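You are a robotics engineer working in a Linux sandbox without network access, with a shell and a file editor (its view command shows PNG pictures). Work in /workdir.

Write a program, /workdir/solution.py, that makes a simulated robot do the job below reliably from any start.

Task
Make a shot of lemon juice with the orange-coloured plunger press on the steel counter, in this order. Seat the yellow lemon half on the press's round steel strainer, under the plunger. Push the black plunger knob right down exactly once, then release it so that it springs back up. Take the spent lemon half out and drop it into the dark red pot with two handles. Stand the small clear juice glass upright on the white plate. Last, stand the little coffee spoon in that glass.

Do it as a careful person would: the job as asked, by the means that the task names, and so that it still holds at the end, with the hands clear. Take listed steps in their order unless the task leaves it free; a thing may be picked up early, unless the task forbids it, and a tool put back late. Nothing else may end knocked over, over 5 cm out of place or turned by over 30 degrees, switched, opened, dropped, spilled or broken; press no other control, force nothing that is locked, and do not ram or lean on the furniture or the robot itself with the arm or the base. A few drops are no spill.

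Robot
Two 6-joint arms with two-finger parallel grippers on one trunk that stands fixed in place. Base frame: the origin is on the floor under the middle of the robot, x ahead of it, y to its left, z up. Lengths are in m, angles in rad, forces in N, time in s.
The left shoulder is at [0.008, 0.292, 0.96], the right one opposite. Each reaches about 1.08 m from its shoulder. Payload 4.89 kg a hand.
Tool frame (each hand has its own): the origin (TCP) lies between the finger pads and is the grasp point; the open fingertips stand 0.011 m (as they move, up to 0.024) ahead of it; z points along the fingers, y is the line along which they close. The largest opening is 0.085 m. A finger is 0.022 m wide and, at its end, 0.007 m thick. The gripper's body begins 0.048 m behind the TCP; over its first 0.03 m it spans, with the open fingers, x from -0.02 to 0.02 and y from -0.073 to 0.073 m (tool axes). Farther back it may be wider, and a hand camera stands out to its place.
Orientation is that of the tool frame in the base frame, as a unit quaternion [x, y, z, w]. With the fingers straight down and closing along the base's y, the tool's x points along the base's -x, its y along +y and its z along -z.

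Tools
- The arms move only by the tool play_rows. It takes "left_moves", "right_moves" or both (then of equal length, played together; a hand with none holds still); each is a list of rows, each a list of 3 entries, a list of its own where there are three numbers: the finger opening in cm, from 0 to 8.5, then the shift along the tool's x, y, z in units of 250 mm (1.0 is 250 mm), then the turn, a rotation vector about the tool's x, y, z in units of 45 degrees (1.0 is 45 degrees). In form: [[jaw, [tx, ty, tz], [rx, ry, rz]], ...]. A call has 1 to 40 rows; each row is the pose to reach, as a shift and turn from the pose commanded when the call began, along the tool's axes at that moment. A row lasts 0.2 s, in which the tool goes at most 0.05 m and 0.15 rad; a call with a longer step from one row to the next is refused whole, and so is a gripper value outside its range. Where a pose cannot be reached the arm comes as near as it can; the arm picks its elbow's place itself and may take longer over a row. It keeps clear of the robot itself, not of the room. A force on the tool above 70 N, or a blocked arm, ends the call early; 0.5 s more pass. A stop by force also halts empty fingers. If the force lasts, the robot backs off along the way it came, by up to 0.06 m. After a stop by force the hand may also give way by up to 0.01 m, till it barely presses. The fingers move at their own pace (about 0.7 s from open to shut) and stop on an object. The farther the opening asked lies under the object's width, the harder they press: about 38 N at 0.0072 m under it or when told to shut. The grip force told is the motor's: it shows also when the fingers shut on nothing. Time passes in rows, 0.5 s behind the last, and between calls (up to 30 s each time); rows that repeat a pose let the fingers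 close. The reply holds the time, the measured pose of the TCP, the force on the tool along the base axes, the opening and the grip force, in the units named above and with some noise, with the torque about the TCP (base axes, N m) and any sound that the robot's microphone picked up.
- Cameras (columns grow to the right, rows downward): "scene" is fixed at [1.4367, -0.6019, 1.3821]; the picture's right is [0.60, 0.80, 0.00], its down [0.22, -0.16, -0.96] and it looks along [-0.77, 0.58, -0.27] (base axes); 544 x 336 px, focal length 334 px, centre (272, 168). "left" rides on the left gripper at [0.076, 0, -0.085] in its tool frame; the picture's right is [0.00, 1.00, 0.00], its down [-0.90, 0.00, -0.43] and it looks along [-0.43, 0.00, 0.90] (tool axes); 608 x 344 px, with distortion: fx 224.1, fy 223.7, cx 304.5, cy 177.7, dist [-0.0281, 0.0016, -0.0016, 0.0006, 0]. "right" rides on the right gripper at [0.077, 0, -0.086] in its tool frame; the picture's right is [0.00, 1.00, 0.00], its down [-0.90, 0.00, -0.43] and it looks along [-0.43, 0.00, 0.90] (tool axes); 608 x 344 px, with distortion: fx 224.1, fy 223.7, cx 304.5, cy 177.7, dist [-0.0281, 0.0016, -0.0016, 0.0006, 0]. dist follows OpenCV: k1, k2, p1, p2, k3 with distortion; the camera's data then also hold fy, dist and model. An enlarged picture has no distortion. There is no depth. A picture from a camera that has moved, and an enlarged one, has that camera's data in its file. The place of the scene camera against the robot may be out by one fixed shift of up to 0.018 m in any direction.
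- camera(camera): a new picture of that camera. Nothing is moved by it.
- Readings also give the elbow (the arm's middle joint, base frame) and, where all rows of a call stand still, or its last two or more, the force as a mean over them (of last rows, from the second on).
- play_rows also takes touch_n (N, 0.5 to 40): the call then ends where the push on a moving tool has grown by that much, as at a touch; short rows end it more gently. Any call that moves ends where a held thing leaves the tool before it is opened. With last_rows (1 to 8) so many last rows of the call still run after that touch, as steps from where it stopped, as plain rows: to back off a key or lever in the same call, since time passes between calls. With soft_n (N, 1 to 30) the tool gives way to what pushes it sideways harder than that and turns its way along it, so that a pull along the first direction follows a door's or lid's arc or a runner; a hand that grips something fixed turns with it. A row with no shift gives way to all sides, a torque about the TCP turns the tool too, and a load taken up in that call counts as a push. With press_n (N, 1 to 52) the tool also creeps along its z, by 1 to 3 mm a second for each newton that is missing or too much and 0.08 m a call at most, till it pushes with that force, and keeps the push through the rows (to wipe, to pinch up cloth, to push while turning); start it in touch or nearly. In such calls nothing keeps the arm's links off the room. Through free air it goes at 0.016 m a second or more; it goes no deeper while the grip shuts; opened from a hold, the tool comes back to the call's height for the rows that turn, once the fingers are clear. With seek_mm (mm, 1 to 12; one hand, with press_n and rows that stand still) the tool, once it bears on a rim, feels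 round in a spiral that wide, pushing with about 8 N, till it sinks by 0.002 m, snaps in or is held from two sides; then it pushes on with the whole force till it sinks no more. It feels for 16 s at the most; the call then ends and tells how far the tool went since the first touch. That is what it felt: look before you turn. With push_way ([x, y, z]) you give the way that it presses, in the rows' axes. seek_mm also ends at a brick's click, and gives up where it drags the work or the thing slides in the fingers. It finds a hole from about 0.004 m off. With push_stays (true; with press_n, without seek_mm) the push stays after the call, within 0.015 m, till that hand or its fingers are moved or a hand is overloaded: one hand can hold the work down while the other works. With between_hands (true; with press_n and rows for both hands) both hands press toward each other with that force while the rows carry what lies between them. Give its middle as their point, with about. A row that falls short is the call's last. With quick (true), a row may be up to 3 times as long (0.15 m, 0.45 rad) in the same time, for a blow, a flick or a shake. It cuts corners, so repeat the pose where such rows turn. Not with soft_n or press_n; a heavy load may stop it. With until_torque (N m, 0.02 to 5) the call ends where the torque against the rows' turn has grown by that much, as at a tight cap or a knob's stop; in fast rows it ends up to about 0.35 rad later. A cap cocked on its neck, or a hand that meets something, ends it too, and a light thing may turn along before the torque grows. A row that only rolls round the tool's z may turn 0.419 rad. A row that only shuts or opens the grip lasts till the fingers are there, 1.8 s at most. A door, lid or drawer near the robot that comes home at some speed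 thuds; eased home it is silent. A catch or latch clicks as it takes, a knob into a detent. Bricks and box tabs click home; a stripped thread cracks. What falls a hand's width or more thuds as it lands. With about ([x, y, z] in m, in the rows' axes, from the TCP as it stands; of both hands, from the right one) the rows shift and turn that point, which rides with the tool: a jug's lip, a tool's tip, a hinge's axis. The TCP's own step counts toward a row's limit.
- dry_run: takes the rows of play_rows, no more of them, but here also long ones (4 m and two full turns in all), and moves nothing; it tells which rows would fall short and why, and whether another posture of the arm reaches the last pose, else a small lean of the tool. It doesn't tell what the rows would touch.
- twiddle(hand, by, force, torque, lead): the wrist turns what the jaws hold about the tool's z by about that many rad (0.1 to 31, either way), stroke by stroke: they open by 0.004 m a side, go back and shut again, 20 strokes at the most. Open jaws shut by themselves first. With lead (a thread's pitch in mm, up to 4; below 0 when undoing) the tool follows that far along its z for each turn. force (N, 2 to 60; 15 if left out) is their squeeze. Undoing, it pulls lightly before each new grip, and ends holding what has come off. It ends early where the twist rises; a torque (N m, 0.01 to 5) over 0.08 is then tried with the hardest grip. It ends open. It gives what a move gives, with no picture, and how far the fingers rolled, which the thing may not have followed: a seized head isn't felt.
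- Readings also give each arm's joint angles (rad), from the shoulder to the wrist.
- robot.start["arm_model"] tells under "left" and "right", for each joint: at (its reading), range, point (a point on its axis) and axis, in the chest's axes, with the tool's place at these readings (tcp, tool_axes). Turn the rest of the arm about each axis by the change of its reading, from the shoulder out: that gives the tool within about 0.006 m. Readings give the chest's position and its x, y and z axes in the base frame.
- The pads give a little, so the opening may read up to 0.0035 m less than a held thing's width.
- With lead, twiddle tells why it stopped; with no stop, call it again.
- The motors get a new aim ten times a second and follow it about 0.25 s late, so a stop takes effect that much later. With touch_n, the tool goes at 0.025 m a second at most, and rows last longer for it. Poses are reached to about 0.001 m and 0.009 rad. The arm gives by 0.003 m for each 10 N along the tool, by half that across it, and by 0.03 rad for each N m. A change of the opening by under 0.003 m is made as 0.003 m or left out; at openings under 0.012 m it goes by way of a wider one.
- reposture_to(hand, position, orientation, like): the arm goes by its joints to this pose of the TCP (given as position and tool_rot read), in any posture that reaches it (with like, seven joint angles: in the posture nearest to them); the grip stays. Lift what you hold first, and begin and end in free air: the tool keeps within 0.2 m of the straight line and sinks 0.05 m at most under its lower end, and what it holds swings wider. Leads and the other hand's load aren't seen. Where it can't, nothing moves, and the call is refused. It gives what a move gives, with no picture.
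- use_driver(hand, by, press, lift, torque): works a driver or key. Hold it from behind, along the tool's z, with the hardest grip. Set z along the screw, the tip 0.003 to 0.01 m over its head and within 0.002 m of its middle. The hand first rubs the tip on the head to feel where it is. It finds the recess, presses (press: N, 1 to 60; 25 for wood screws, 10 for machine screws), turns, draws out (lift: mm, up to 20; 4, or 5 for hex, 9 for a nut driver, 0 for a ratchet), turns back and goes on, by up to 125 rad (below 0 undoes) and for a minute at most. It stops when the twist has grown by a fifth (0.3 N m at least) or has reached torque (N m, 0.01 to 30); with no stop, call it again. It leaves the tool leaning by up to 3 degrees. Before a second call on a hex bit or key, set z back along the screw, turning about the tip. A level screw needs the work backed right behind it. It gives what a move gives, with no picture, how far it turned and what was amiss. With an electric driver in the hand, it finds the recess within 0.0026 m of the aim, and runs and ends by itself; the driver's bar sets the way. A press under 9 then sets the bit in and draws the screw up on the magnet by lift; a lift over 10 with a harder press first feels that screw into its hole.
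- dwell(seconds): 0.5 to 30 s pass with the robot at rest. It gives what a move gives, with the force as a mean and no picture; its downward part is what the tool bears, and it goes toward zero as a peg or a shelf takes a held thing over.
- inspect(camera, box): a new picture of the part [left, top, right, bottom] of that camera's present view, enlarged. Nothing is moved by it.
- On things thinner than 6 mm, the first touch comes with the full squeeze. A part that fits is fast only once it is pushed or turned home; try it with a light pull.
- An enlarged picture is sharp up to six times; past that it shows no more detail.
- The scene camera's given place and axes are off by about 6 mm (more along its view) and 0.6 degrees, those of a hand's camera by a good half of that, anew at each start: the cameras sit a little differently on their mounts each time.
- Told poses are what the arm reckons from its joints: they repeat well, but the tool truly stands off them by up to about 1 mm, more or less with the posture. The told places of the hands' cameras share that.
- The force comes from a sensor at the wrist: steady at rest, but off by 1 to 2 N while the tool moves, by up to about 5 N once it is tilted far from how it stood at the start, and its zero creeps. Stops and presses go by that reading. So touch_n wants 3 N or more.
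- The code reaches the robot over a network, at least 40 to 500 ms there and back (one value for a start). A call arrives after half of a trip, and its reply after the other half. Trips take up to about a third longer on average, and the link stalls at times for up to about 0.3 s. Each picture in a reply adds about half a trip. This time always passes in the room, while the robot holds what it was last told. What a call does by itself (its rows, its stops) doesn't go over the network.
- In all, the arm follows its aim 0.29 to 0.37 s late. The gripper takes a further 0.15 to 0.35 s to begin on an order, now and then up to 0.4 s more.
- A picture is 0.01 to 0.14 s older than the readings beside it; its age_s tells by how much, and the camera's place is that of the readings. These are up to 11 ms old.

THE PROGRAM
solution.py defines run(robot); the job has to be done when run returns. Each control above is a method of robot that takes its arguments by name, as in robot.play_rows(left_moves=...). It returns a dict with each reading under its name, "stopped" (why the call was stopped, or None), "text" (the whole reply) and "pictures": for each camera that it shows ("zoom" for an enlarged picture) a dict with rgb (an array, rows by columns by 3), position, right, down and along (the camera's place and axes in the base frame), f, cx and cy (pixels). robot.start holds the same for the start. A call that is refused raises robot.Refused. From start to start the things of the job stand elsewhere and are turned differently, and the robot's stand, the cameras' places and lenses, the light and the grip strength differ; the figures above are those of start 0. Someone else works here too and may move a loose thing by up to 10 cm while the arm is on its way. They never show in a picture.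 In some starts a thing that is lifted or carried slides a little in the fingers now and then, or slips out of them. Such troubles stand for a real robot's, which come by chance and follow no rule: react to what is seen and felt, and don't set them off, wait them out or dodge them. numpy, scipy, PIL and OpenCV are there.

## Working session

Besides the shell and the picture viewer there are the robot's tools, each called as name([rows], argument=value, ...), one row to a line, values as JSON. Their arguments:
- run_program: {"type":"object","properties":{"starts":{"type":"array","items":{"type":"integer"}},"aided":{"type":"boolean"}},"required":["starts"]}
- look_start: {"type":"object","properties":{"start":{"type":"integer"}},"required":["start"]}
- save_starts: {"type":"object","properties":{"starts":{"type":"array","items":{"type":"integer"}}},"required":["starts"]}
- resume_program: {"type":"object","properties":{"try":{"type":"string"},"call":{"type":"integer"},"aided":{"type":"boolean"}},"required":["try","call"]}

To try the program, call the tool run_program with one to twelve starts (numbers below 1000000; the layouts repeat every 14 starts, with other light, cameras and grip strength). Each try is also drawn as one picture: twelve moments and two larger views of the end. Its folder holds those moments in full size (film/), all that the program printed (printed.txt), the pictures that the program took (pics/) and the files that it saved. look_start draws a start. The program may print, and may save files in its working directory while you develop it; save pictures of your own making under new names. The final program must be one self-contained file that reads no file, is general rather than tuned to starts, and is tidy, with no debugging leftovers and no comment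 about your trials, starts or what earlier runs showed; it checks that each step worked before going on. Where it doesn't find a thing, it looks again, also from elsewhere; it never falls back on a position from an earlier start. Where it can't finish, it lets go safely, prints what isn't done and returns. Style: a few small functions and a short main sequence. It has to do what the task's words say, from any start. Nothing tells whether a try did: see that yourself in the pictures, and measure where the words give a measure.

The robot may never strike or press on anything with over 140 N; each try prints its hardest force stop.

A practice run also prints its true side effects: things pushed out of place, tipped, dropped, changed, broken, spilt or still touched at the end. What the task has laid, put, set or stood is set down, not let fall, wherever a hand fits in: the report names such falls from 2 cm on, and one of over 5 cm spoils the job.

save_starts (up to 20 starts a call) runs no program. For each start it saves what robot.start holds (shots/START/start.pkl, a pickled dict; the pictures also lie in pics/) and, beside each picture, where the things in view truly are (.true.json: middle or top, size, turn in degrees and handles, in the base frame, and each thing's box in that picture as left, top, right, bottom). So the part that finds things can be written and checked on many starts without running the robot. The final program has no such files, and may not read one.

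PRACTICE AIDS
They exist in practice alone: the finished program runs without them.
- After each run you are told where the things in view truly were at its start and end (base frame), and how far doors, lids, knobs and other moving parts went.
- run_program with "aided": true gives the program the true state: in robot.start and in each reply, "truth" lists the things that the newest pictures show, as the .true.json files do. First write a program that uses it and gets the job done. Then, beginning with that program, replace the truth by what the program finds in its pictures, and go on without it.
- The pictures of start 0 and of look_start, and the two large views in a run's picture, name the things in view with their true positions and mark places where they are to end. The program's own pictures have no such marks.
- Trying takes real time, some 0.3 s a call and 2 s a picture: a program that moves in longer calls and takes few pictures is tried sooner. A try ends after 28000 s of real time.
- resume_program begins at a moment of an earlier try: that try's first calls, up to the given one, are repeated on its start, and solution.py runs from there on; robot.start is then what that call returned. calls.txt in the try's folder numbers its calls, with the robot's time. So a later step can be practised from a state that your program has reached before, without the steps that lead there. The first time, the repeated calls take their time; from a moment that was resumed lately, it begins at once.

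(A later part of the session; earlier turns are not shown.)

```bash
cd /workdir && echo "--- 137" && awk '/== drop_the/{f=1} f' runs/043_start137/log.txt | grep -E "^PIC|^plan|DROPPED|==" | grep -v -E "fingers|plate " | cut -c1-130 | head -16; echo "--- 135"; grep -B5 -A3 "70 N\|above the limit\|over the limit" runs/043_start135/log.txt | cut -c1-190; grep "stopped" runs/043_start135/log.txt | grep -v "as much as" | cut -c1-220
```

```text
--- 137
== drop_the_lemon_into_the_pot
PIC 53 pot l rng=0.59 score=2.50 at=[0.749 0.429 0.88 ] err=[6.8 0.9 0. ]  
PIC 54 lemon r rng=0.71 score=1.52 at=[0.785 0.029 1.034] err=[ -2.3 -10.8   4. ]  
plan left False [-30   0] gaps 0.011 0.075
PIC 56 lemon l rng=0.21 score=2.30 at=[0.786 0.043 1.034] err=[-1.3  2.9  4. ]  
DROPPED at [0.741 0.36  1.068]
PIC 58 pot l rng=0.59 score=2.50 at=[0.748 0.427 0.88 ] err=[ 6.1 -1.3  0. ]  
PIC 59 lemon r rng=0.84 score=0.16 at=[0.696 0.154 0.88 ] err=[ -29.9 -150.4  -90. ] tilt 5 
PIC 60 lemon r rng=0.65 score=0.04 at=[ 0.693 -0.697  0.88 ] err= tilt 5 
PIC 61 lemon r rng=0.78 score=0.00 at=[0.817 0.002 0.892] err= tilt 5 
PIC 62 lemon l rng=0.65 score=1.57 at=[0.808 0.252 0.88 ] err=[ 82.4 -52.2 -90. ] tilt 5 WRONG
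PIC 63 lemon l rng=0.65 score=1.44 at=[0.822 0.281 0.88 ] err=[ 96.2 -23.2 -90. ] tilt 5 WRONG
plan left False [50 20] gaps 0.011 -0.004
PIC 65 lemon l rng=0.28 score=0.92 at=[0.702 0.367 0.88 ] err=[-24.2  63.1 -90. ] tilt 5 MISSED
PIC 66 lemon r rng=0.84 score=0.18 at=[0.692 0.154 0.88 ] err=[ -33.9 -149.9  -90. ] tilt 5 MISSED
PIC 68 pot l rng=0.59 score=2.50 at=[0.748 0.425 0.88 ] err=[ 6.1 -2.5  0. ]  
--- 135
  t=907.3 r p=[ 0.7275 -0.0279  0.911 ] err=[ 0.5  0.1 -0.9] F=[-0.3  0.8  0.5] w=0.054 g=0.0 {'touch_n': 6}  
  t=910.1 r p=[ 0.727  -0.0278  0.9022] err=[0.  0.2 0.3] F=[-0.5  0.2  0.6] w=0.054 g=0.1 {'touch_n': 3}  
  t=911.0 r p=[ 0.7268 -0.0277  0.9033] err=[-0.2  0.1  0.1] F=[-0.3  0.5  0.4] w=0.054 g=0.0   
  t=912.9 r p=[ 0.7269 -0.0279  0.904 ] err=[ 0.1 -0.2  0.7] F=[0.4 0.5 2.8] w=0.0323 g=0.3   
  t=914.3 r p=[ 0.7269 -0.0279  0.9041] err=[-0.1  0.1  2.2] F=[-0.5  0.9  1.8] w=0.0319 g=0.3 {'touch_n': 3} stopped in row 3 (right hand): the force on the tool changed by as much as was a
  t=915.6 r p=[ 0.7269 -0.0287  0.9102] err=[ 0.  -0.8  6.1] F=[-0.2  0.4  2.4] w=0.0 g=31.3  stopped in row 1 (right hand): the force on the tool passed its limit at 70 N (the reading 
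  t=918.1 r p=[ 0.7273 -0.0282  0.9099] err=[ 0.4  0.5 -0.3] F=[-0.3  0.6  0.7] w=0.0853 g=0.1   
  t=922.9 r p=[ 0.6673 -0.0645  0.9796] err=[ 0.4 -0.9 -0.3] F=[-0.5  0.6  0.4] w=0.0853 g=0.0 {'touch_n': 10}  
  t=928.1 r p=[ 0.5792 -0.3384  1.2315] err=[0.3 0.3 0.6] F=[-0.8 -0.3  0.1] w=0.0853 g=0.1   
  t=315.8 l p=[0.8144 0.0362 1.0712] err=[ 0.1 -0.3 -0.8] F=[ 2.5 -3.1 -0.8] w=0.0304 g=1.9  stopped in row 3 (left hand): the held thing left the tool; the commanded pose is now the  
  t=525.3 r p=[ 0.7651 -0.3308  1.0219] err=[ -6.7  -1.6 -23.7] F=[-0.3  0.4 -0.3] w=0.0 g=32.3  stopped in row 11 (right hand): the held thing left the tool; the commanded pose is now th 
  t=915.6 r p=[ 0.7269 -0.0287  0.9102] err=[ 0.  -0.8  6.1] F=[-0.2  0.4  2.4] w=0.0 g=31.3  stopped in row 1 (right hand): the force on the tool passed its limit at 70 N (the reading 
```

```bash
cd /workdir; ls; wc -l solution.py dev/p*.py; cat build.sh; cat check.sh
```

```text
__pycache__
build.sh
check.sh
dev
meas.py
mont.py
pics
pk.py
runs
shots
solution.py
start0
summ.py
  1093 solution.py
   300 dev/p1_motion.py
    64 dev/p2_aided.py
   250 dev/p2_see.py
   543 dev/p3_steps.py
   106 dev/p4_dev.py
    21 dev/plans_test.py
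  2377 total
#!/bin/bash
# build.sh final | dev | hybrid
cd /workdir
cat dev/p1_motion.py dev/p2_see.py dev/p3_steps.py > solution.py
[ "$1" != final ] && cat dev/p4_dev.py >> solution.py
[ "$1" = hybrid ] && echo "HYBRID = True" >> solution.py
python -m py_compile solution.py && wc -l solution.py
#!/bin/bash
cd /workdir
(python dev/fake.py 0 1 2 3 4 5 6 > /tmp/f1 2>&1 & python dev/fake.py 7 8 9 10 11 12 13 > /tmp/f2 2>&1; wait)
cat /tmp/f1 /tmp/f2 | grep -E "Not done|: |Error|!!!" | cut -c1-300
echo "clean: $(cat /tmp/f1 /tmp/f2 | grep -c -v -E 'Not done|: |Error|!!!') of 14"
```

```bash
cd /workdir; cat dev/p1_motion.py
```

```text
"""Make a shot of lemon juice with the plunger press and serve it on the plate with a spoon."""
from contextlib import suppress
from itertools import product, takewhile

import cv2
import numpy as np
from scipy import ndimage
from scipy.spatial.transform import Rotation as Rot

UP = np.array([0.0, 0.0, 1.0])
AHEAD = np.array([1.0, 0.0, 0.0])
DEG = np.pi / 180

# Heights and sizes of the things, in metres.
COUNTER, FRONT_EDGE = 0.88, 0.245                                          # the edge from the press's middle
BASE_TOP, BASE_R, POST = COUNTER + 0.012, 0.087, 0.0965 * AHEAD
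GRATE, STRAINER_R = COUNTER + 0.154, 0.058
KNOB_TOP, STROKE = COUNTER + 0.415, 0.077                                  # the stroke that presses the lemon flat
PLATE_FLOOR, PLATE_RIM, PLATE_R = COUNTER + 0.009, COUNTER + 0.028, 0.107
POT_RIM, POT_R = COUNTER + 0.12, 0.1
LEMON_R, LEMON_H, SPENT_LEMON_H = 0.029, 0.027, 0.018
GLASS_FOOT_R, GLASS_R, GLASS_TAPER, GLASS_FLOOR = 0.027, 0.033, 0.06, 0.011
SPOON_END, SPOON_MIDDLE, SPOON_TIP = -0.0995, -0.04, 0.0195                # from the middle of the bowl
SPOON_SHAPE = np.array([[-99.5, -95.5, -36, -21, -18, -12, -3, 10, 19.5],  # places along the spoon
                        [2, 5.5, 2.2, 2.2, 5.5, 10.5, 12.7, 9.5, 1],       # half the width
                        [2, 2, 10, 6, 6.5, 7, 8, 9, 10]]) / 1000           # height as it lies

# The right arm; the left one is its mirror image.
SHOULDER = np.array([0.06, -0.42, 0.96])
UPPER_ARM, FOREARM, WRIST_OFFSET, WRIST_LINK, HAND = 0.425, 0.392, 0.134, 0.1, 0.242
JOINT_LOW = np.array([-2.9, -1.6, 0.25, -1.1, 0.3, -3.02])
JOINT_HIGH = np.array([2.9, 1.9, 2.7, 4.7, 2.47, 3.02])
OPEN = 0.085
EYE = np.array([0.077, 0, -0.0866])
EYE_AXES = np.array([[0, 1, 0], [-0.9025, 0, -0.4307], [-0.4307, 0, 0.9025]])
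FRAME, FOCAL, FINGERS_BOX = np.array([608, 344]), 224, [124, 140, 484, 344]
AZIMUTHS = np.arange(-70, 71, 10) * DEG


class Trouble(Exception):
    """A step did not work."""


# ---------------------------------------------------------------- geometry

def heading(angle):
    return np.stack([np.cos(angle), np.sin(angle), 0 * angle], axis=-1)


def bearing(vector):
    return np.arctan2(vector[1], vector[0])


def at(point, z):
    return np.array([point[0], point[1], z])


def apart(a, b):
    return np.hypot(a[0] - b[0], a[1] - b[1])


def grid(*ranges):
    return np.array(list(product(*[np.linspace(*r) for r in ranges])))


def aim(azimuth, pitch, camera=1):
    """Tool axes for fingers that close level; the camera is above them (1) or below (-1)."""
    z = heading(azimuth) * np.cos(pitch) - UP * np.sin(pitch)
    x = camera * (heading(azimuth) * np.sin(pitch) + UP * np.cos(pitch))
    return np.column_stack([x, np.cross(z, x), z])


def moved(pose, by):
    return pose[0] + by, pose[1]


def route(poses, step, turn):
    """Closely spaced poses along the straight ways between the given ones, without the first."""
    way = []
    for (p0, R0), (p1, R1) in zip(poses, poses[1:]):
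        spin = Rot.from_matrix(R0.T @ R1).as_rotvec()
        n = int(np.ceil(max(1, np.linalg.norm(p1 - p0) / step, np.linalg.norm(spin) / turn)))
        way += [(p0 + (p1 - p0) * t, R0 @ Rot.from_rotvec(spin * t).as_matrix()) for t in np.arange(1, n + 1) / n]
    return way


def tip_reach(opening):
    """How far the fingertips stand ahead of the TCP."""
    return 0.011 + 0.013 * np.sqrt(max(0.0, 1 - (opening / OPEN) ** 2))


# ---------------------------------------------------------------- one arm

class Arm:
    """An arm and its camera. Its wrist hangs under the hand or, flipped, stands over it."""

    def __init__(self, robot, side):
        self.robot, self.side, self.jaw = robot, side, OPEN
        self.mirror = np.array([1, 1 if side == 'right' else -1, 1])
        self.eye_shift, self.eye_turn, self.eye_trust = np.zeros(3), np.eye(3), 0.0
        self.carried = []
        self.read(robot.start)

    def read(self, reply):
        self.p = np.array(reply[self.side + '_position'])
        self.R = Rot.from_quat(reply[self.side + '_tool_rot']).as_matrix()
        self.q = np.delete(reply[self.side + '_joint angles'], 2)
        self.flipped = bool(self.q[4] < 0)
        self.force = np.array(reply[self.side + '_contact_force'])
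        self.width, self.squeeze = reply[self.side + '_gripper_width'], reply[self.side + '_grasp_force']
        return reply

    def forward(self, q):
        """The tool's place and axes, and points along the forearm and wrist."""
        out, inward = heading(q[0]), heading(q[0] + np.pi / 2)
        elbow = SHOULDER + UPPER_ARM * (np.sin(q[1]) * out + np.cos(q[1]) * UP)
        end = elbow + FOREARM * (np.sin(q[1] + q[2]) * out + np.cos(q[1] + q[2]) * UP)
        slope = q[3] - q[1] - q[2]
        link = np.cos(slope) * out + np.sin(slope) * UP
        z = np.sin(q[4]) * np.cross(inward, link) + np.cos(q[4]) * inward
        x = -link * np.cos(q[5]) - np.cross(z, link) * np.sin(q[5])
        wrist = end + WRIST_OFFSET * inward
        bones = np.vstack([np.linspace(elbow, end, 8), np.linspace(end - 0.02 * inward, wrist, 4),
                           np.linspace(wrist - 0.025 * link, wrist + WRIST_LINK * link, 4)]) * self.mirror
        x, z = x * self.mirror, z * self.mirror
        return bones[-1] + HAND * z, np.column_stack([x, np.cross(z, x), z]), bones

    def inverse(self, pose, flipped):
        """Joint angles for a pose with the elbow up, or None."""
        x, z = pose[1][:, 0] * self.mirror, pose[1][:, 2] * self.mirror
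        centre = pose[0] * self.mirror - HAND * z - SHOULDER
        swing = bearing(centre) - np.arcsin(min(1, WRIST_OFFSET / np.hypot(*centre[:2])))
        out = heading(swing)
        slope = np.arctan2(z @ out, -z[2]) - np.pi * flipped
        link = np.cos(slope) * out + np.sin(slope) * UP
        far, high = (centre - WRIST_LINK * link) @ out, centre[2] - WRIST_LINK * link[2]
        stretch = (far ** 2 + high ** 2 - UPPER_ARM ** 2 - FOREARM ** 2) / (2 * UPPER_ARM * FOREARM)
        bend = np.arccos(np.clip(stretch, -1, 1))
        lean = np.arctan2(far, high) - np.arctan2(FOREARM * np.sin(bend), UPPER_ARM + FOREARM * np.cos(bend))
        q = np.array([swing, lean, bend, slope + lean + bend, np.arccos(z @ heading(swing + np.pi / 2)),
                      np.arctan2(-x @ np.cross(z, link), -x @ link)])
        return q * [1, 1, 1, 1, 1 - 2 * flipped, 1] if np.all((q > JOINT_LOW) & (q < JOINT_HIGH)) else None

    def swing(self, *stations):
        """Poses along the way by the joints through the given joint angles."""
        signs = np.array([1, 1, 1, 1, 1 - 2 * self.flipped, 1])
        poses, stations = [(self.p, self.R)], [signs * np.clip(signs * self.q, JOINT_LOW + 0.01, JOINT_HIGH - 0.01), *stations]
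        for a, b in zip(stations, stations[1:]):
            n = int(np.ceil(max(1, np.linalg.norm((b - a)[:3]) / 0.04, np.linalg.norm(b - a) / 0.11)))
            poses += [self.forward(q)[:2] for q in np.linspace(a, b, n + 1)[1:]]
        return route(poses, 0.048, 0.145)

    def rows(self, poses, **options):
        moves = [[float(100 * self.jaw), (self.R.T @ (p - self.p) / 0.25).tolist(),
                  (Rot.from_matrix(self.R.T @ R).as_rotvec() / (45 * DEG)).tolist()] for p, R in poses]
        reply = self.read(self.robot.play_rows(**{self.side + '_moves': moves}, **options))
        reached = np.argmin([np.linalg.norm(p - self.p) for p, _ in poses])
        self.carried = self.carried + poses[:reached + 1] if self.holds() else []
        return reply

    def play(self, poses, **options):
        """Run through closely spaced poses; tells whether a touch ended the move."""
        for first in range(0, len(poses), 22):
            reply = self.rows(poses[first:first + 22], **options)
            if reply['stopped'] and 'as much as was asked' in reply['stopped']:
                return True
            if reply['stopped']:
                raise Trouble(reply['stopped'].split(';')[0])
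            if 'out of reach' in reply['text'] and np.linalg.norm(self.p - poses[first:first + 22][-1][0]) > 0.008:
                raise Trouble('a pose is out of reach')
        return False

    def go(self, *poses, step=0.035, **options):
        return self.play(route([(self.p, self.R), *poses], step, 0.13), **options)

    def shift(self, by, **options):
        return self.go((self.p + by, self.R), **options)

    def creep(self, *poses, slack=0.0, step=0.005):
        """Go slowly where nothing should be met, or only within slack of the end."""
        if self.go(*poses, step=step, touch_n=6) and np.linalg.norm(self.p - poses[-1][0]) > slack:
            raise Trouble('something is in the way')

    def grip(self, jaw):
        self.jaw = jaw
        self.rows([(self.p, self.R)] * 4)

    def holds(self, narrowest=0.002):
        return self.squeeze > 4 and self.width > narrowest

    def prepare(self, jaw):
        """Set the opening for the next move, unless something is held."""
        self.jaw = self.jaw if self.holds() else jaw

    def rest(self, flipped, azimuth=None):
        """The parking pose in front of the counter, with the camera on it."""
        if flipped:
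            return np.array([0.5, -0.35, 1.3]) * self.mirror, aim(15 * DEG * self.mirror[1], 20 * DEG)
        return np.array([0.47, -0.4, 1.3]) * self.mirror, aim(azimuth or 20 * DEG * self.mirror[1], 56 * DEG, -1)

    def is_parked(self):
        return np.linalg.norm(self.p - self.rest(self.flipped)[0]) < 0.01

    def flip(self):
        """Change the wrist's posture between the two parking poses."""
        self.go(self.rest(self.flipped))
        p, R = self.rest(not self.flipped)
        self.read(self.robot.reposture_to(hand=self.side, position=p.tolist(), orientation=Rot.from_matrix(R).as_quat().tolist(),
                                          like=np.insert(self.inverse((p, R), not self.flipped), 2, 0).tolist()))

    def zoom(self, box):
        return self.robot.inspect(camera=self.side, box=np.ravel(box).astype(int).tolist())['pictures']['zoom']

    def picture(self, spot, reach=0.13):
        """A picture of what stands round the spot, enlarged if that is far away; a parked hand first turns toward it."""
        toward = np.clip(bearing(spot[:3] - self.p), -50 * DEG, 50 * DEG)
        if self.is_parked() and not self.flipped and abs(toward - bearing(self.R[:, 2])) > 10 * DEG:
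            self.go(self.rest(False, toward))
        *across, depth = EYE_AXES @ (self.R.T @ (spot[:3] + 0.04 * UP - self.p) - EYE)
        half = FRAME * np.clip(FOCAL * 1.3 * max(reach, 0.13) / max(depth, 0.01) / FRAME[1], 0.1, 0.5)
        middle = np.clip(FRAME / 2 + FOCAL * np.array(across) / max(depth, 0.01), half, FRAME - half)
        return Picture(self.zoom([middle - half, middle + half]), self.eye_turn @ (EYE + self.eye_shift), EYE_AXES @ self.eye_turn.T)

    def calibrate(self):
        """Learn from the open fingers where the camera sits; the clearest picture counts."""
        if self.width > OPEN - 0.001:
            trust, shift = camera_shift(Picture(self.zoom(FINGERS_BOX), EYE, EYE_AXES))
            if trust > self.eye_trust:
                self.eye_trust, self.eye_shift = trust, shift

    def align(self, seen, known):
        """Learn how the camera is turned from a far place that it saw beside where that is known to be."""
        turn, _ = Rot.align_vectors(self.R.T @ (known - self.p), self.R.T @ (seen - self.p))
        self.eye_turn = turn.as_matrix() @ self.eye_turn


# ---------------------------------------------------------------- keeping clear

def hand_outline(opening):
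    """Points on the fingers, the gripper's body, its connector box and the camera, in the tool frame."""
    tip, half = tip_reach(opening), opening / 2
    finger = np.vstack([grid((-0.011, 0.011, 2), (half, half + 0.008, 2), (tip, tip - 0.038, 4)),
                        grid((-0.015, 0.015, 2), (half, half + 0.032, 3), (tip - 0.05, tip - 0.05, 1))])
    body = grid((-0.02, 0.02, 2), (-0.073, 0.073, 9), (-0.048, -0.095, 4))
    barrel = [0.0385 * heading(a) + z * UP for a in np.arange(16) * np.pi / 8 for z in (-0.106, -0.13, -0.16, -0.2)]
    box = grid((-0.055, -0.037, 2), (-0.018, 0.018, 2), (-0.084, -0.122, 3))
    camera = [(x, y, z) for y in (-0.015, 0, 0.015) for x, z in (
        (0.1, -0.108), (0.076, -0.119), (0.066, -0.097), (0.079, -0.091), (0.092, -0.085), (0.05, -0.111))]
    return np.vstack([finger, finger * [1, -1, 1], body, barrel, box, camera])


WHOLE_HAND = hand_outline(OPEN)
WITHOUT_FINGERS = WHOLE_HAND[WHOLE_HAND[:, 2] < -0.045]


def distance(points, places):
    """How far each point is from the counter and from what stands on or over it."""
    x, y, z = (points - COUNTER * UP).T
    if 'press' not in places:
        return z

    def radius(centre):
        return np.hypot(x - centre[0], y - centre[1])

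    def corner(a, b):
        return np.hypot(np.maximum(a, 0), np.maximum(b, 0)) + np.minimum(np.maximum(a, b), 0)

    def cylinder(centre, r, bottom, top):
        return corner(radius(centre) - r, np.maximum(z - top, bottom - z))

    press = places['press']
    counter = corner(press[0] - FRONT_EDGE - x, z - 0.035 * (y < press[1] - 0.56))
    shelf = corner(press[0] - 0.02 - x, np.maximum(0.53 - z, press[1] + 0.18 - y))
    pumps = corner(press[0] + 0.17 - x, np.maximum(z - 0.3, y - press[1] + 0.15))
    funnel = np.maximum(cylinder(press, STRAINER_R, 0.118, 0.16), 0.574 * (radius(press) - 0.007) - 0.819 * (z - 0.118))
    cup = np.maximum(cylinder(press, 0.043, 0.245, 0.272), 0.7 * (radius(press) - 0.043 + z - 0.252))
    gaps = [counter, shelf, pumps, funnel, cup, cylinder(press, BASE_R, -1, 0.017), cylinder(press + POST, 0.015, -1, 0.305),
            cylinder(press, 0.02, 0.27, 0.305), cylinder(press, 0.008, 0.27, 0.4), cylinder(press, 0.03, 0.395, 0.415)]
    if 'pot' in places:
        gaps += [corner(np.abs(radius(places['pot']) - POT_R + 0.003) - 0.003, z - 0.12),
                 corner(np.abs(radius(places['pot']) - 0.122) - 0.023, np.abs(z - 0.083) - 0.013)]
    for name, r, top in (('plate', 0.11, 0.028), ('lemon', LEMON_R, 0.036), ('glass', GLASS_R, 0.112)):
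        if name in places:
            gaps.append(cylinder(places[name], r, -1, top))
    return np.min(gaps, axis=0)


def risk(arm, flipped, poses, places, outline, overlap=0.005):
    """Grows as the hand or the arm comes near things along the poses; endless where it runs into them or cannot follow."""
    angles = [arm.inverse(pose, flipped) for pose in poses]
    if any(q is None for q in angles) or np.abs(np.diff(angles, axis=0)).max(initial=0) > 2:
        return np.inf
    hand = distance(np.vstack([p + outline @ R.T for p, R in poses]), places).reshape(len(poses), -1).min(axis=1)
    links = distance(np.vstack([arm.forward(q)[2] for q in angles]), places).reshape(len(poses), -1).min(axis=1) - 0.055
    return np.inf if min(hand.min(), links.min()) < -overlap else np.sum(np.exp(-hand / 0.007) + np.exp(-links / 0.012))


def drawn_in(q):
    """The same heading and hand, with the arm folded back from the counter."""
    return np.array([q[0], -0.15, 1.95, max(JOINT_LOW[3], q[3] - q[1] - q[2] + 1.8), q[4], q[5]])
```

```bash
cd /workdir; cat dev/p2_see.py
```

```text
# ---------------------------------------------------------------- pictures

AROUND = heading(np.arange(48) * np.pi / 24)


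class Picture:
    """A white-balanced picture from a hand's camera, whose mount in the tool frame is given."""

    def __init__(self, data, eye, eye_axes):
        self.R = np.column_stack([data['right'], data['down'], data['along']]) @ EYE_AXES
        self.p = data['position'] - self.R @ EYE
        self.eye, self.axes = self.p + self.R @ eye, eye_axes @ self.R.T
        self.f, self.centre = data['f'], complex(data['cx'] - 0.5, data['cy'] - 0.5)
        rgb = data['rgb'].astype(np.float32)
        low, high = rgb.min(axis=2), rgb.max(axis=2)
        grey = np.median(rgb[(low > 0.55 * high) & (high < 235)], axis=0)
        self.light = np.log(rgb.mean(axis=2) + 10)
        self.rgb = cv2.GaussianBlur(rgb * grey.mean() / grey, (0, 0), 0.8)
        self.hue, self.saturation, _ = cv2.split(cv2.cvtColor(self.rgb, cv2.COLOR_RGB2HSV))

    def pixels(self, points):
        """Where points appear, as column + i row."""
        right, down, depth = np.moveaxis((points - self.eye) @ self.axes.T, -1, 0)
        return self.centre + self.f * (right + 1j * down) / np.maximum(depth, 0.01)

    def pixel_size(self, point):
        return np.linalg.norm(point - self.eye) / self.f

    def sample(self, image, points):
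        pixels = self.pixels(points)
        return ndimage.map_coordinates(image, [pixels.imag, pixels.real], order=1, cval=np.nan)

    def tint(self, hue, spread):
        off = (self.hue - hue + 180) % 360 - 180
        return np.exp(-(off / spread) ** 4) * ramp(self.saturation, 0.22, 0.5)

    def outline(self, profile, places, margin):
        """Points just inside and just outside the outline of a round thing (radii and heights) at each place."""
        r, z = np.array(profile).T
        away = (places - self.eye)[:, None]
        ring = np.argmax(((away * AROUND).sum(axis=2, keepdims=True) + r) / (-away[..., 2:] - z), axis=2)
        return [places[:, None] + (r[ring, None] + out) * AROUND + z[ring, None] * UP for out in (-margin, margin)]

    def along_lines(self, edges, lines):
        """How well the edges follow each piece of the given lines, from -1 to 1."""
        unturn = np.exp(-2j * np.angle(np.diff(self.pixels(lines), axis=-1)))
        return np.nan_to_num(-np.real(self.sample(edges, (lines[..., 1:, :] + lines[..., :-1, :]) / 2) * unturn))


def ramp(values, low, high):
    return np.nan_to_num(np.clip((values - low) / (high - low), 0, 1))


def edge_map(image, blur, contrast):
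    """Twice the direction of the slope at each pixel, as a complex number that nears size 1 at a clear edge."""
    slope = blur * (ndimage.gaussian_filter(image, blur, order=(0, 1)) + 1j * ndimage.gaussian_filter(image, blur, order=(1, 0)))
    faint = contrast + 2 * np.percentile(np.abs(slope), 30)
    return ndimage.gaussian_filter(slope ** 2, blur) / (ndimage.gaussian_filter(np.abs(slope) ** 2, blur) + faint ** 2)


def camera_shift(picture):
    """How clearly the edges of the open fingers show, and how far they put the camera from its told place."""
    pad = np.array([[(11, 50, 8), (11, 50, -25)], [(11, 44, 8), (11, 44, -25)], [(8, 43, 10.5), (-6, 43, 10.5)],
                    [(-11, 43, 5), (-11, 43, -25)], [(11, 45, 10.5), (11, 49, 10.5)], [(11, 45, -27), (11, 49, -27)]]) / 1000
    lines = np.linspace(*np.vstack([pad, pad * [1, -1, 1]]).swapaxes(0, 1), 6, axis=1)
    shift = np.zeros(3)
    for step, count in ((0.0015, 9), (0.0005, 6), (0.00015, 4)):
        edges = edge_map(picture.light, max(0.8, 0.6 * step / picture.pixel_size(picture.p)), 0.1)
        shifts = shift + grid(*[(-step * count, step * count, 2 * count + 1)] * 3)
        seen = picture.p + (lines - shifts[:, None, None]) @ picture.R.T
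        scores = np.maximum(picture.along_lines(edges, seen), 0).mean(axis=(1, 2))
        shift = shifts[np.argmax(scores)]
    return scores.max(), shift


# ---------------------------------------------------------------- finding things
# A finder searches round a spot and gives a score, over 1 for a good match, and the place of the thing's foot.

def ground(points, places):
    """The points, brought down on the counter, the plate or the press's base."""
    z = np.full(points.shape[:-1], COUNTER)
    for name, radii, heights in (('plate', (0.07, PLATE_R), (PLATE_FLOOR, PLATE_RIM)), ('press', (0, BASE_R), (BASE_TOP, BASE_TOP))):
        if name in places:
            z = np.maximum(z, np.interp(np.linalg.norm((points - places[name])[..., :2], axis=-1), radii, heights, right=0))
    return np.concatenate([points[..., :2], z[..., None]], axis=-1)


def scan(rate, spot, reach, first_step, places=None):
    """The best rated place within reach of a spot, at its height or else on the ground, in ever finer steps."""
    for step in (first_step, 0.002, 0.0007):
        span = (-reach, reach, int(2 * reach / step) + 1)
        spots = spot + grid(span, span, (0, 0, 1))
        spots = spots if places is None else ground(spots, places)
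        scores = rate(spots, step)
        spot, reach = spots[np.argmax(scores)], 2 * step
    return scores.max(), spot


def round_thing(picture, image, profile, compare, least_margin=0.002):
    """Rates places by comparing the image just inside and outside a round thing's outline."""
    def rate(spots, step):
        margin = max(least_margin, step, 2.5 * picture.pixel_size(spots.mean(axis=0)))
        return compare(*[picture.sample(image, points) for points in picture.outline(profile, spots, margin)]).mean(axis=1)
    return rate


def stands_out(inside, outside):
    return ramp(inside - outside, 0, 1)


def find_press(picture, spot, reach, places):
    orange = picture.tint(27, 12)
    score, base = scan(round_thing(picture, orange, [(BASE_R, -0.006), (BASE_R - 0.005, 0)], stands_out), at(spot, BASE_TOP), reach, 0.006)
    post = np.nan_to_num(picture.sample(picture.tint(24, 14), np.linspace(base + POST, base + POST + 0.09 * UP)))
    return score * (0.5 + 0.5 * post.mean()) / 0.36, base


def find_plate(picture, spot, reach, places):
    def brighter(inside, outside):
        return ramp(inside - outside, 0, 0.35) * ramp(inside, 4.5, 5.0)

    white = picture.light - 2 * np.maximum(picture.saturation - 0.2, 0)
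    score, place = scan(round_thing(picture, white, [(PLATE_R, PLATE_RIM - COUNTER)], brighter, 0.005), at(spot, COUNTER), reach, 0.006)
    return score / 0.5, place


def find_pot(picture, spot, reach, places):
    def bluer(inside, outside):
        return ramp(inside - outside, 0, 0.12) * ramp(inside, 0, 0.05)

    red, _, blue = cv2.split(picture.rgb)
    rate = round_thing(picture, (blue - red) / (blue + red + 20), [(POT_R - 0.005, POT_RIM - COUNTER)], bluer, 0.007)
    score, place = scan(rate, at(spot, COUNTER), reach, 0.006)
    return score / 0.4, place


def find_lemon(picture, spot, reach, places):
    finds = []
    for height in (LEMON_H, SPENT_LEMON_H):
        dome = [(LEMON_R * np.cos(a), height * np.sin(a)) for a in np.linspace(0, 1.4, 8)]
        rate = round_thing(picture, picture.tint(52, 15), dome, stands_out)
        finds.append(scan(rate, spot, reach, 0.005, places))
        if apart(spot, places['press']) < reach + STRAINER_R:
            finds.append(scan(rate, at(places['press'], GRATE), 0.03, 0.005))
    score, place = max(finds, key=lambda find: find[0])
    return score / 0.35, place


def find_glass(picture, spot, reach, places):
    """The clear glass shows only as thin lines along its sides and foot, so far from the spot it has to show more clearly."""
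    edges = edge_map(picture.light, max(0.9, 0.0006 / picture.pixel_size(spot)), 0.002)
    heights = np.linspace(0.004, 0.09, 16)[:, None]

    def rate(spots, step):
        toward = (picture.eye - spots).T
        flank = np.arccos(np.minimum(1, (GLASS_FOOT_R + GLASS_TAPER * toward[2]) / np.hypot(*toward[:2])))
        flanks = heading(bearing(toward)[:, None] + flank[:, None] * [-1, 1])[:, :, None]
        front = heading(bearing(toward)[:, None] + flank[:, None] * np.linspace(-1, 1, 13))

        def sides(out):
            return picture.along_lines(edges, spots[:, None, None] + flanks * (GLASS_FOOT_R + GLASS_TAPER * heights + out) + heights * UP)

        def foot(out, up):
            return picture.along_lines(edges, spots[:, None] + front * (GLASS_FOOT_R + out) + up * UP).mean(axis=1)

        walls = ((sides(0) + sides(-0.0025)) / 2 - 0.8 * np.maximum(sides(0.004), 0)).mean(axis=2)
        unfit = (flank < 50 * DEG) | (spots[:, 0] < places['press'][0] - FRONT_EDGE) | (apart(spots.T, places['press'] + POST) < 0.055)
        doubt = 0.2 * ramp(apart(spots.T, spot), 0.05, 0.07) + unfit
        return (walls.min(axis=1) + walls.mean(axis=1)) / 2 + 0.2 * (foot(-0.001, 0.001) + foot(-0.004, 0.005) - foot(0.005, 0)) - doubt

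    score, place = scan(rate, spot, reach, 0.002, places)
    return score / 0.3, place


def spoon_sides(poses, out=0.0, ends=(SPOON_END, SPOON_TIP)):
    """The two sides of a lying spoon, or lines so far outside them, for each place of its bowl and heading."""
    along = np.linspace(*ends, 31)
    width, height = [np.interp(along, SPOON_SHAPE[0], values) for values in SPOON_SHAPE[1:]]
    flat = (along + [[1j], [-1j]] * (width + out)) * np.exp(1j * poses[:, 3, None, None])
    return poses[:, None, None, :3] + np.stack([flat.real, flat.imag, height + 0 * flat.real], axis=-1)


def at_the_rim(bowl, places):
    """There the plate shades the spoon's bowl and may hide it from above."""
    return bowl[2] < COUNTER + 0.004 and apart(bowl, places['plate']) < PLATE_R + 0.025


def find_spoon(picture, spot, reach, places):
    """The bowl glitters, the outline shows faintly, and the steel is calm and alike all round. The place ends with the heading."""
    edges, bold = [edge_map(picture.light, max(0.8, 0.0007 / picture.pixel_size(spot)), contrast) for contrast in (0.01, 0.05)]
    busy = np.abs(bold)

    def values(image, points):
        return np.nan_to_num(picture.sample(image, points))

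    def rings(image, centres, *radii):
        return values(image, centres[:, None, :3] + 0.007 * UP + np.vstack([r * AROUND[::2] for r in radii]))

    def glitter(centres):
        inner, light = [rings(image, centres, 0.003, 0.006, 0.009) for image in (bold, picture.light)]
        return np.abs(inner).mean(axis=1) - np.abs(inner.mean(axis=1)) + 0.8 * ramp(light.max(axis=1), 5, 5.5)

    def rate(poses):
        handle, _, rim = [part.mean(axis=2) for part in np.split(picture.along_lines(edges, spoon_sides(poses)), [12, 20], axis=2)]
        beside, behind = spoon_sides(poses, 0.008), spoon_sides(poses, 0, (SPOON_END - 0.03, SPOON_END - 0.008))
        unlike = ramp(np.abs(np.diff(values(picture.light, beside), axis=1)), 0.1, 0.6)
        clutter = 0.8 * values(busy, beside) + 0.5 * values(busy, behind) + 0.6 * unlike
        return rim.min(axis=1) + 0.5 * handle.mean(axis=1) + 0.7 * glitter(poses) - clutter.mean(axis=(1, 2))

    def match(bowl):
        pose = np.r_[bowl, 0]
        for far, steps, turn, turns, kept in ((0.016, 11, np.pi, 91, 400), (0.003, 7, 0.07, 9, 40), (0.0009, 7, 0.012, 5, 1)):
            poses = pose + grid((-far, far, steps), (-far, far, steps), (0, 0, 1), (-turn, turn, turns))
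            fits = picture.along_lines(edges, spoon_sides(poses)).mean(axis=(1, 2))
            best = np.argsort(fits)[-kept:]
            pose = poses[best[np.argmax(fits[best] + rate(poses[best]))]]
        return rate(pose[None])[0], pose

    span = (-reach, reach, int(reach / 0.002))
    spots = ground(spot + grid(span, span, (0, 0, 1)), places)
    alone = (0.4 * glitter(spots) + 0.6 * rings(busy, spots, 0.005, 0.01).mean(axis=1) - rings(busy, spots, 0.032).mean(axis=1)
             - 2 * np.maximum(rings(picture.saturation, spots, 0.01).mean(axis=1) - 0.15, 0))
    finds = []
    for _ in range(10):
        score, pose = match(spots[alone.argmax()])
        finds.append(((score + 0.7 * alone.max()) / 1.45 + 0.12 * at_the_rim(pose, places), pose))
        alone[np.linalg.norm(spots - spots[alone.argmax()], axis=1) < 0.025] = -1
    return max(finds, key=lambda find: find[0])


FINDERS = dict(press=find_press, plate=find_plate, pot=find_pot, lemon=find_lemon, glass=find_glass, spoon=find_spoon)


def has_juice(picture, glass):
    """Juice is a yellower disc than the base round the glass."""
    hue = (picture.hue + 180) % 360
    inside, beside = [picture.sample(hue, glass + r * AROUND + z * UP) for r, z in ((0.012, 0.016), (0.045, 0))]
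    return np.nanmedian(inside) - np.nanmedian(beside) > 2


def handle_shows(picture, glass):
    """How clearly a line, from 0 to 1, runs up between the glass's sides."""
    edges = edge_map(picture.light, max(0.9, 0.001 / picture.pixel_size(glass)), 0.03)
    across = heading(bearing(glass - picture.eye) + np.pi / 2)
    low, high = grid((-0.015, 0.015, 31), (-0.04, 0.04, 61)).T[..., None]
    lines = np.linspace(glass + low * across + 0.035 * UP, glass + high * across + 0.1 * UP, 16, axis=1)
    inside = np.abs((lines[:, 1:] - glass) @ across) < 0.021
    return np.max((picture.along_lines(edges, lines) * inside).sum(axis=1) / np.maximum(inside.sum(axis=1), 10))
```

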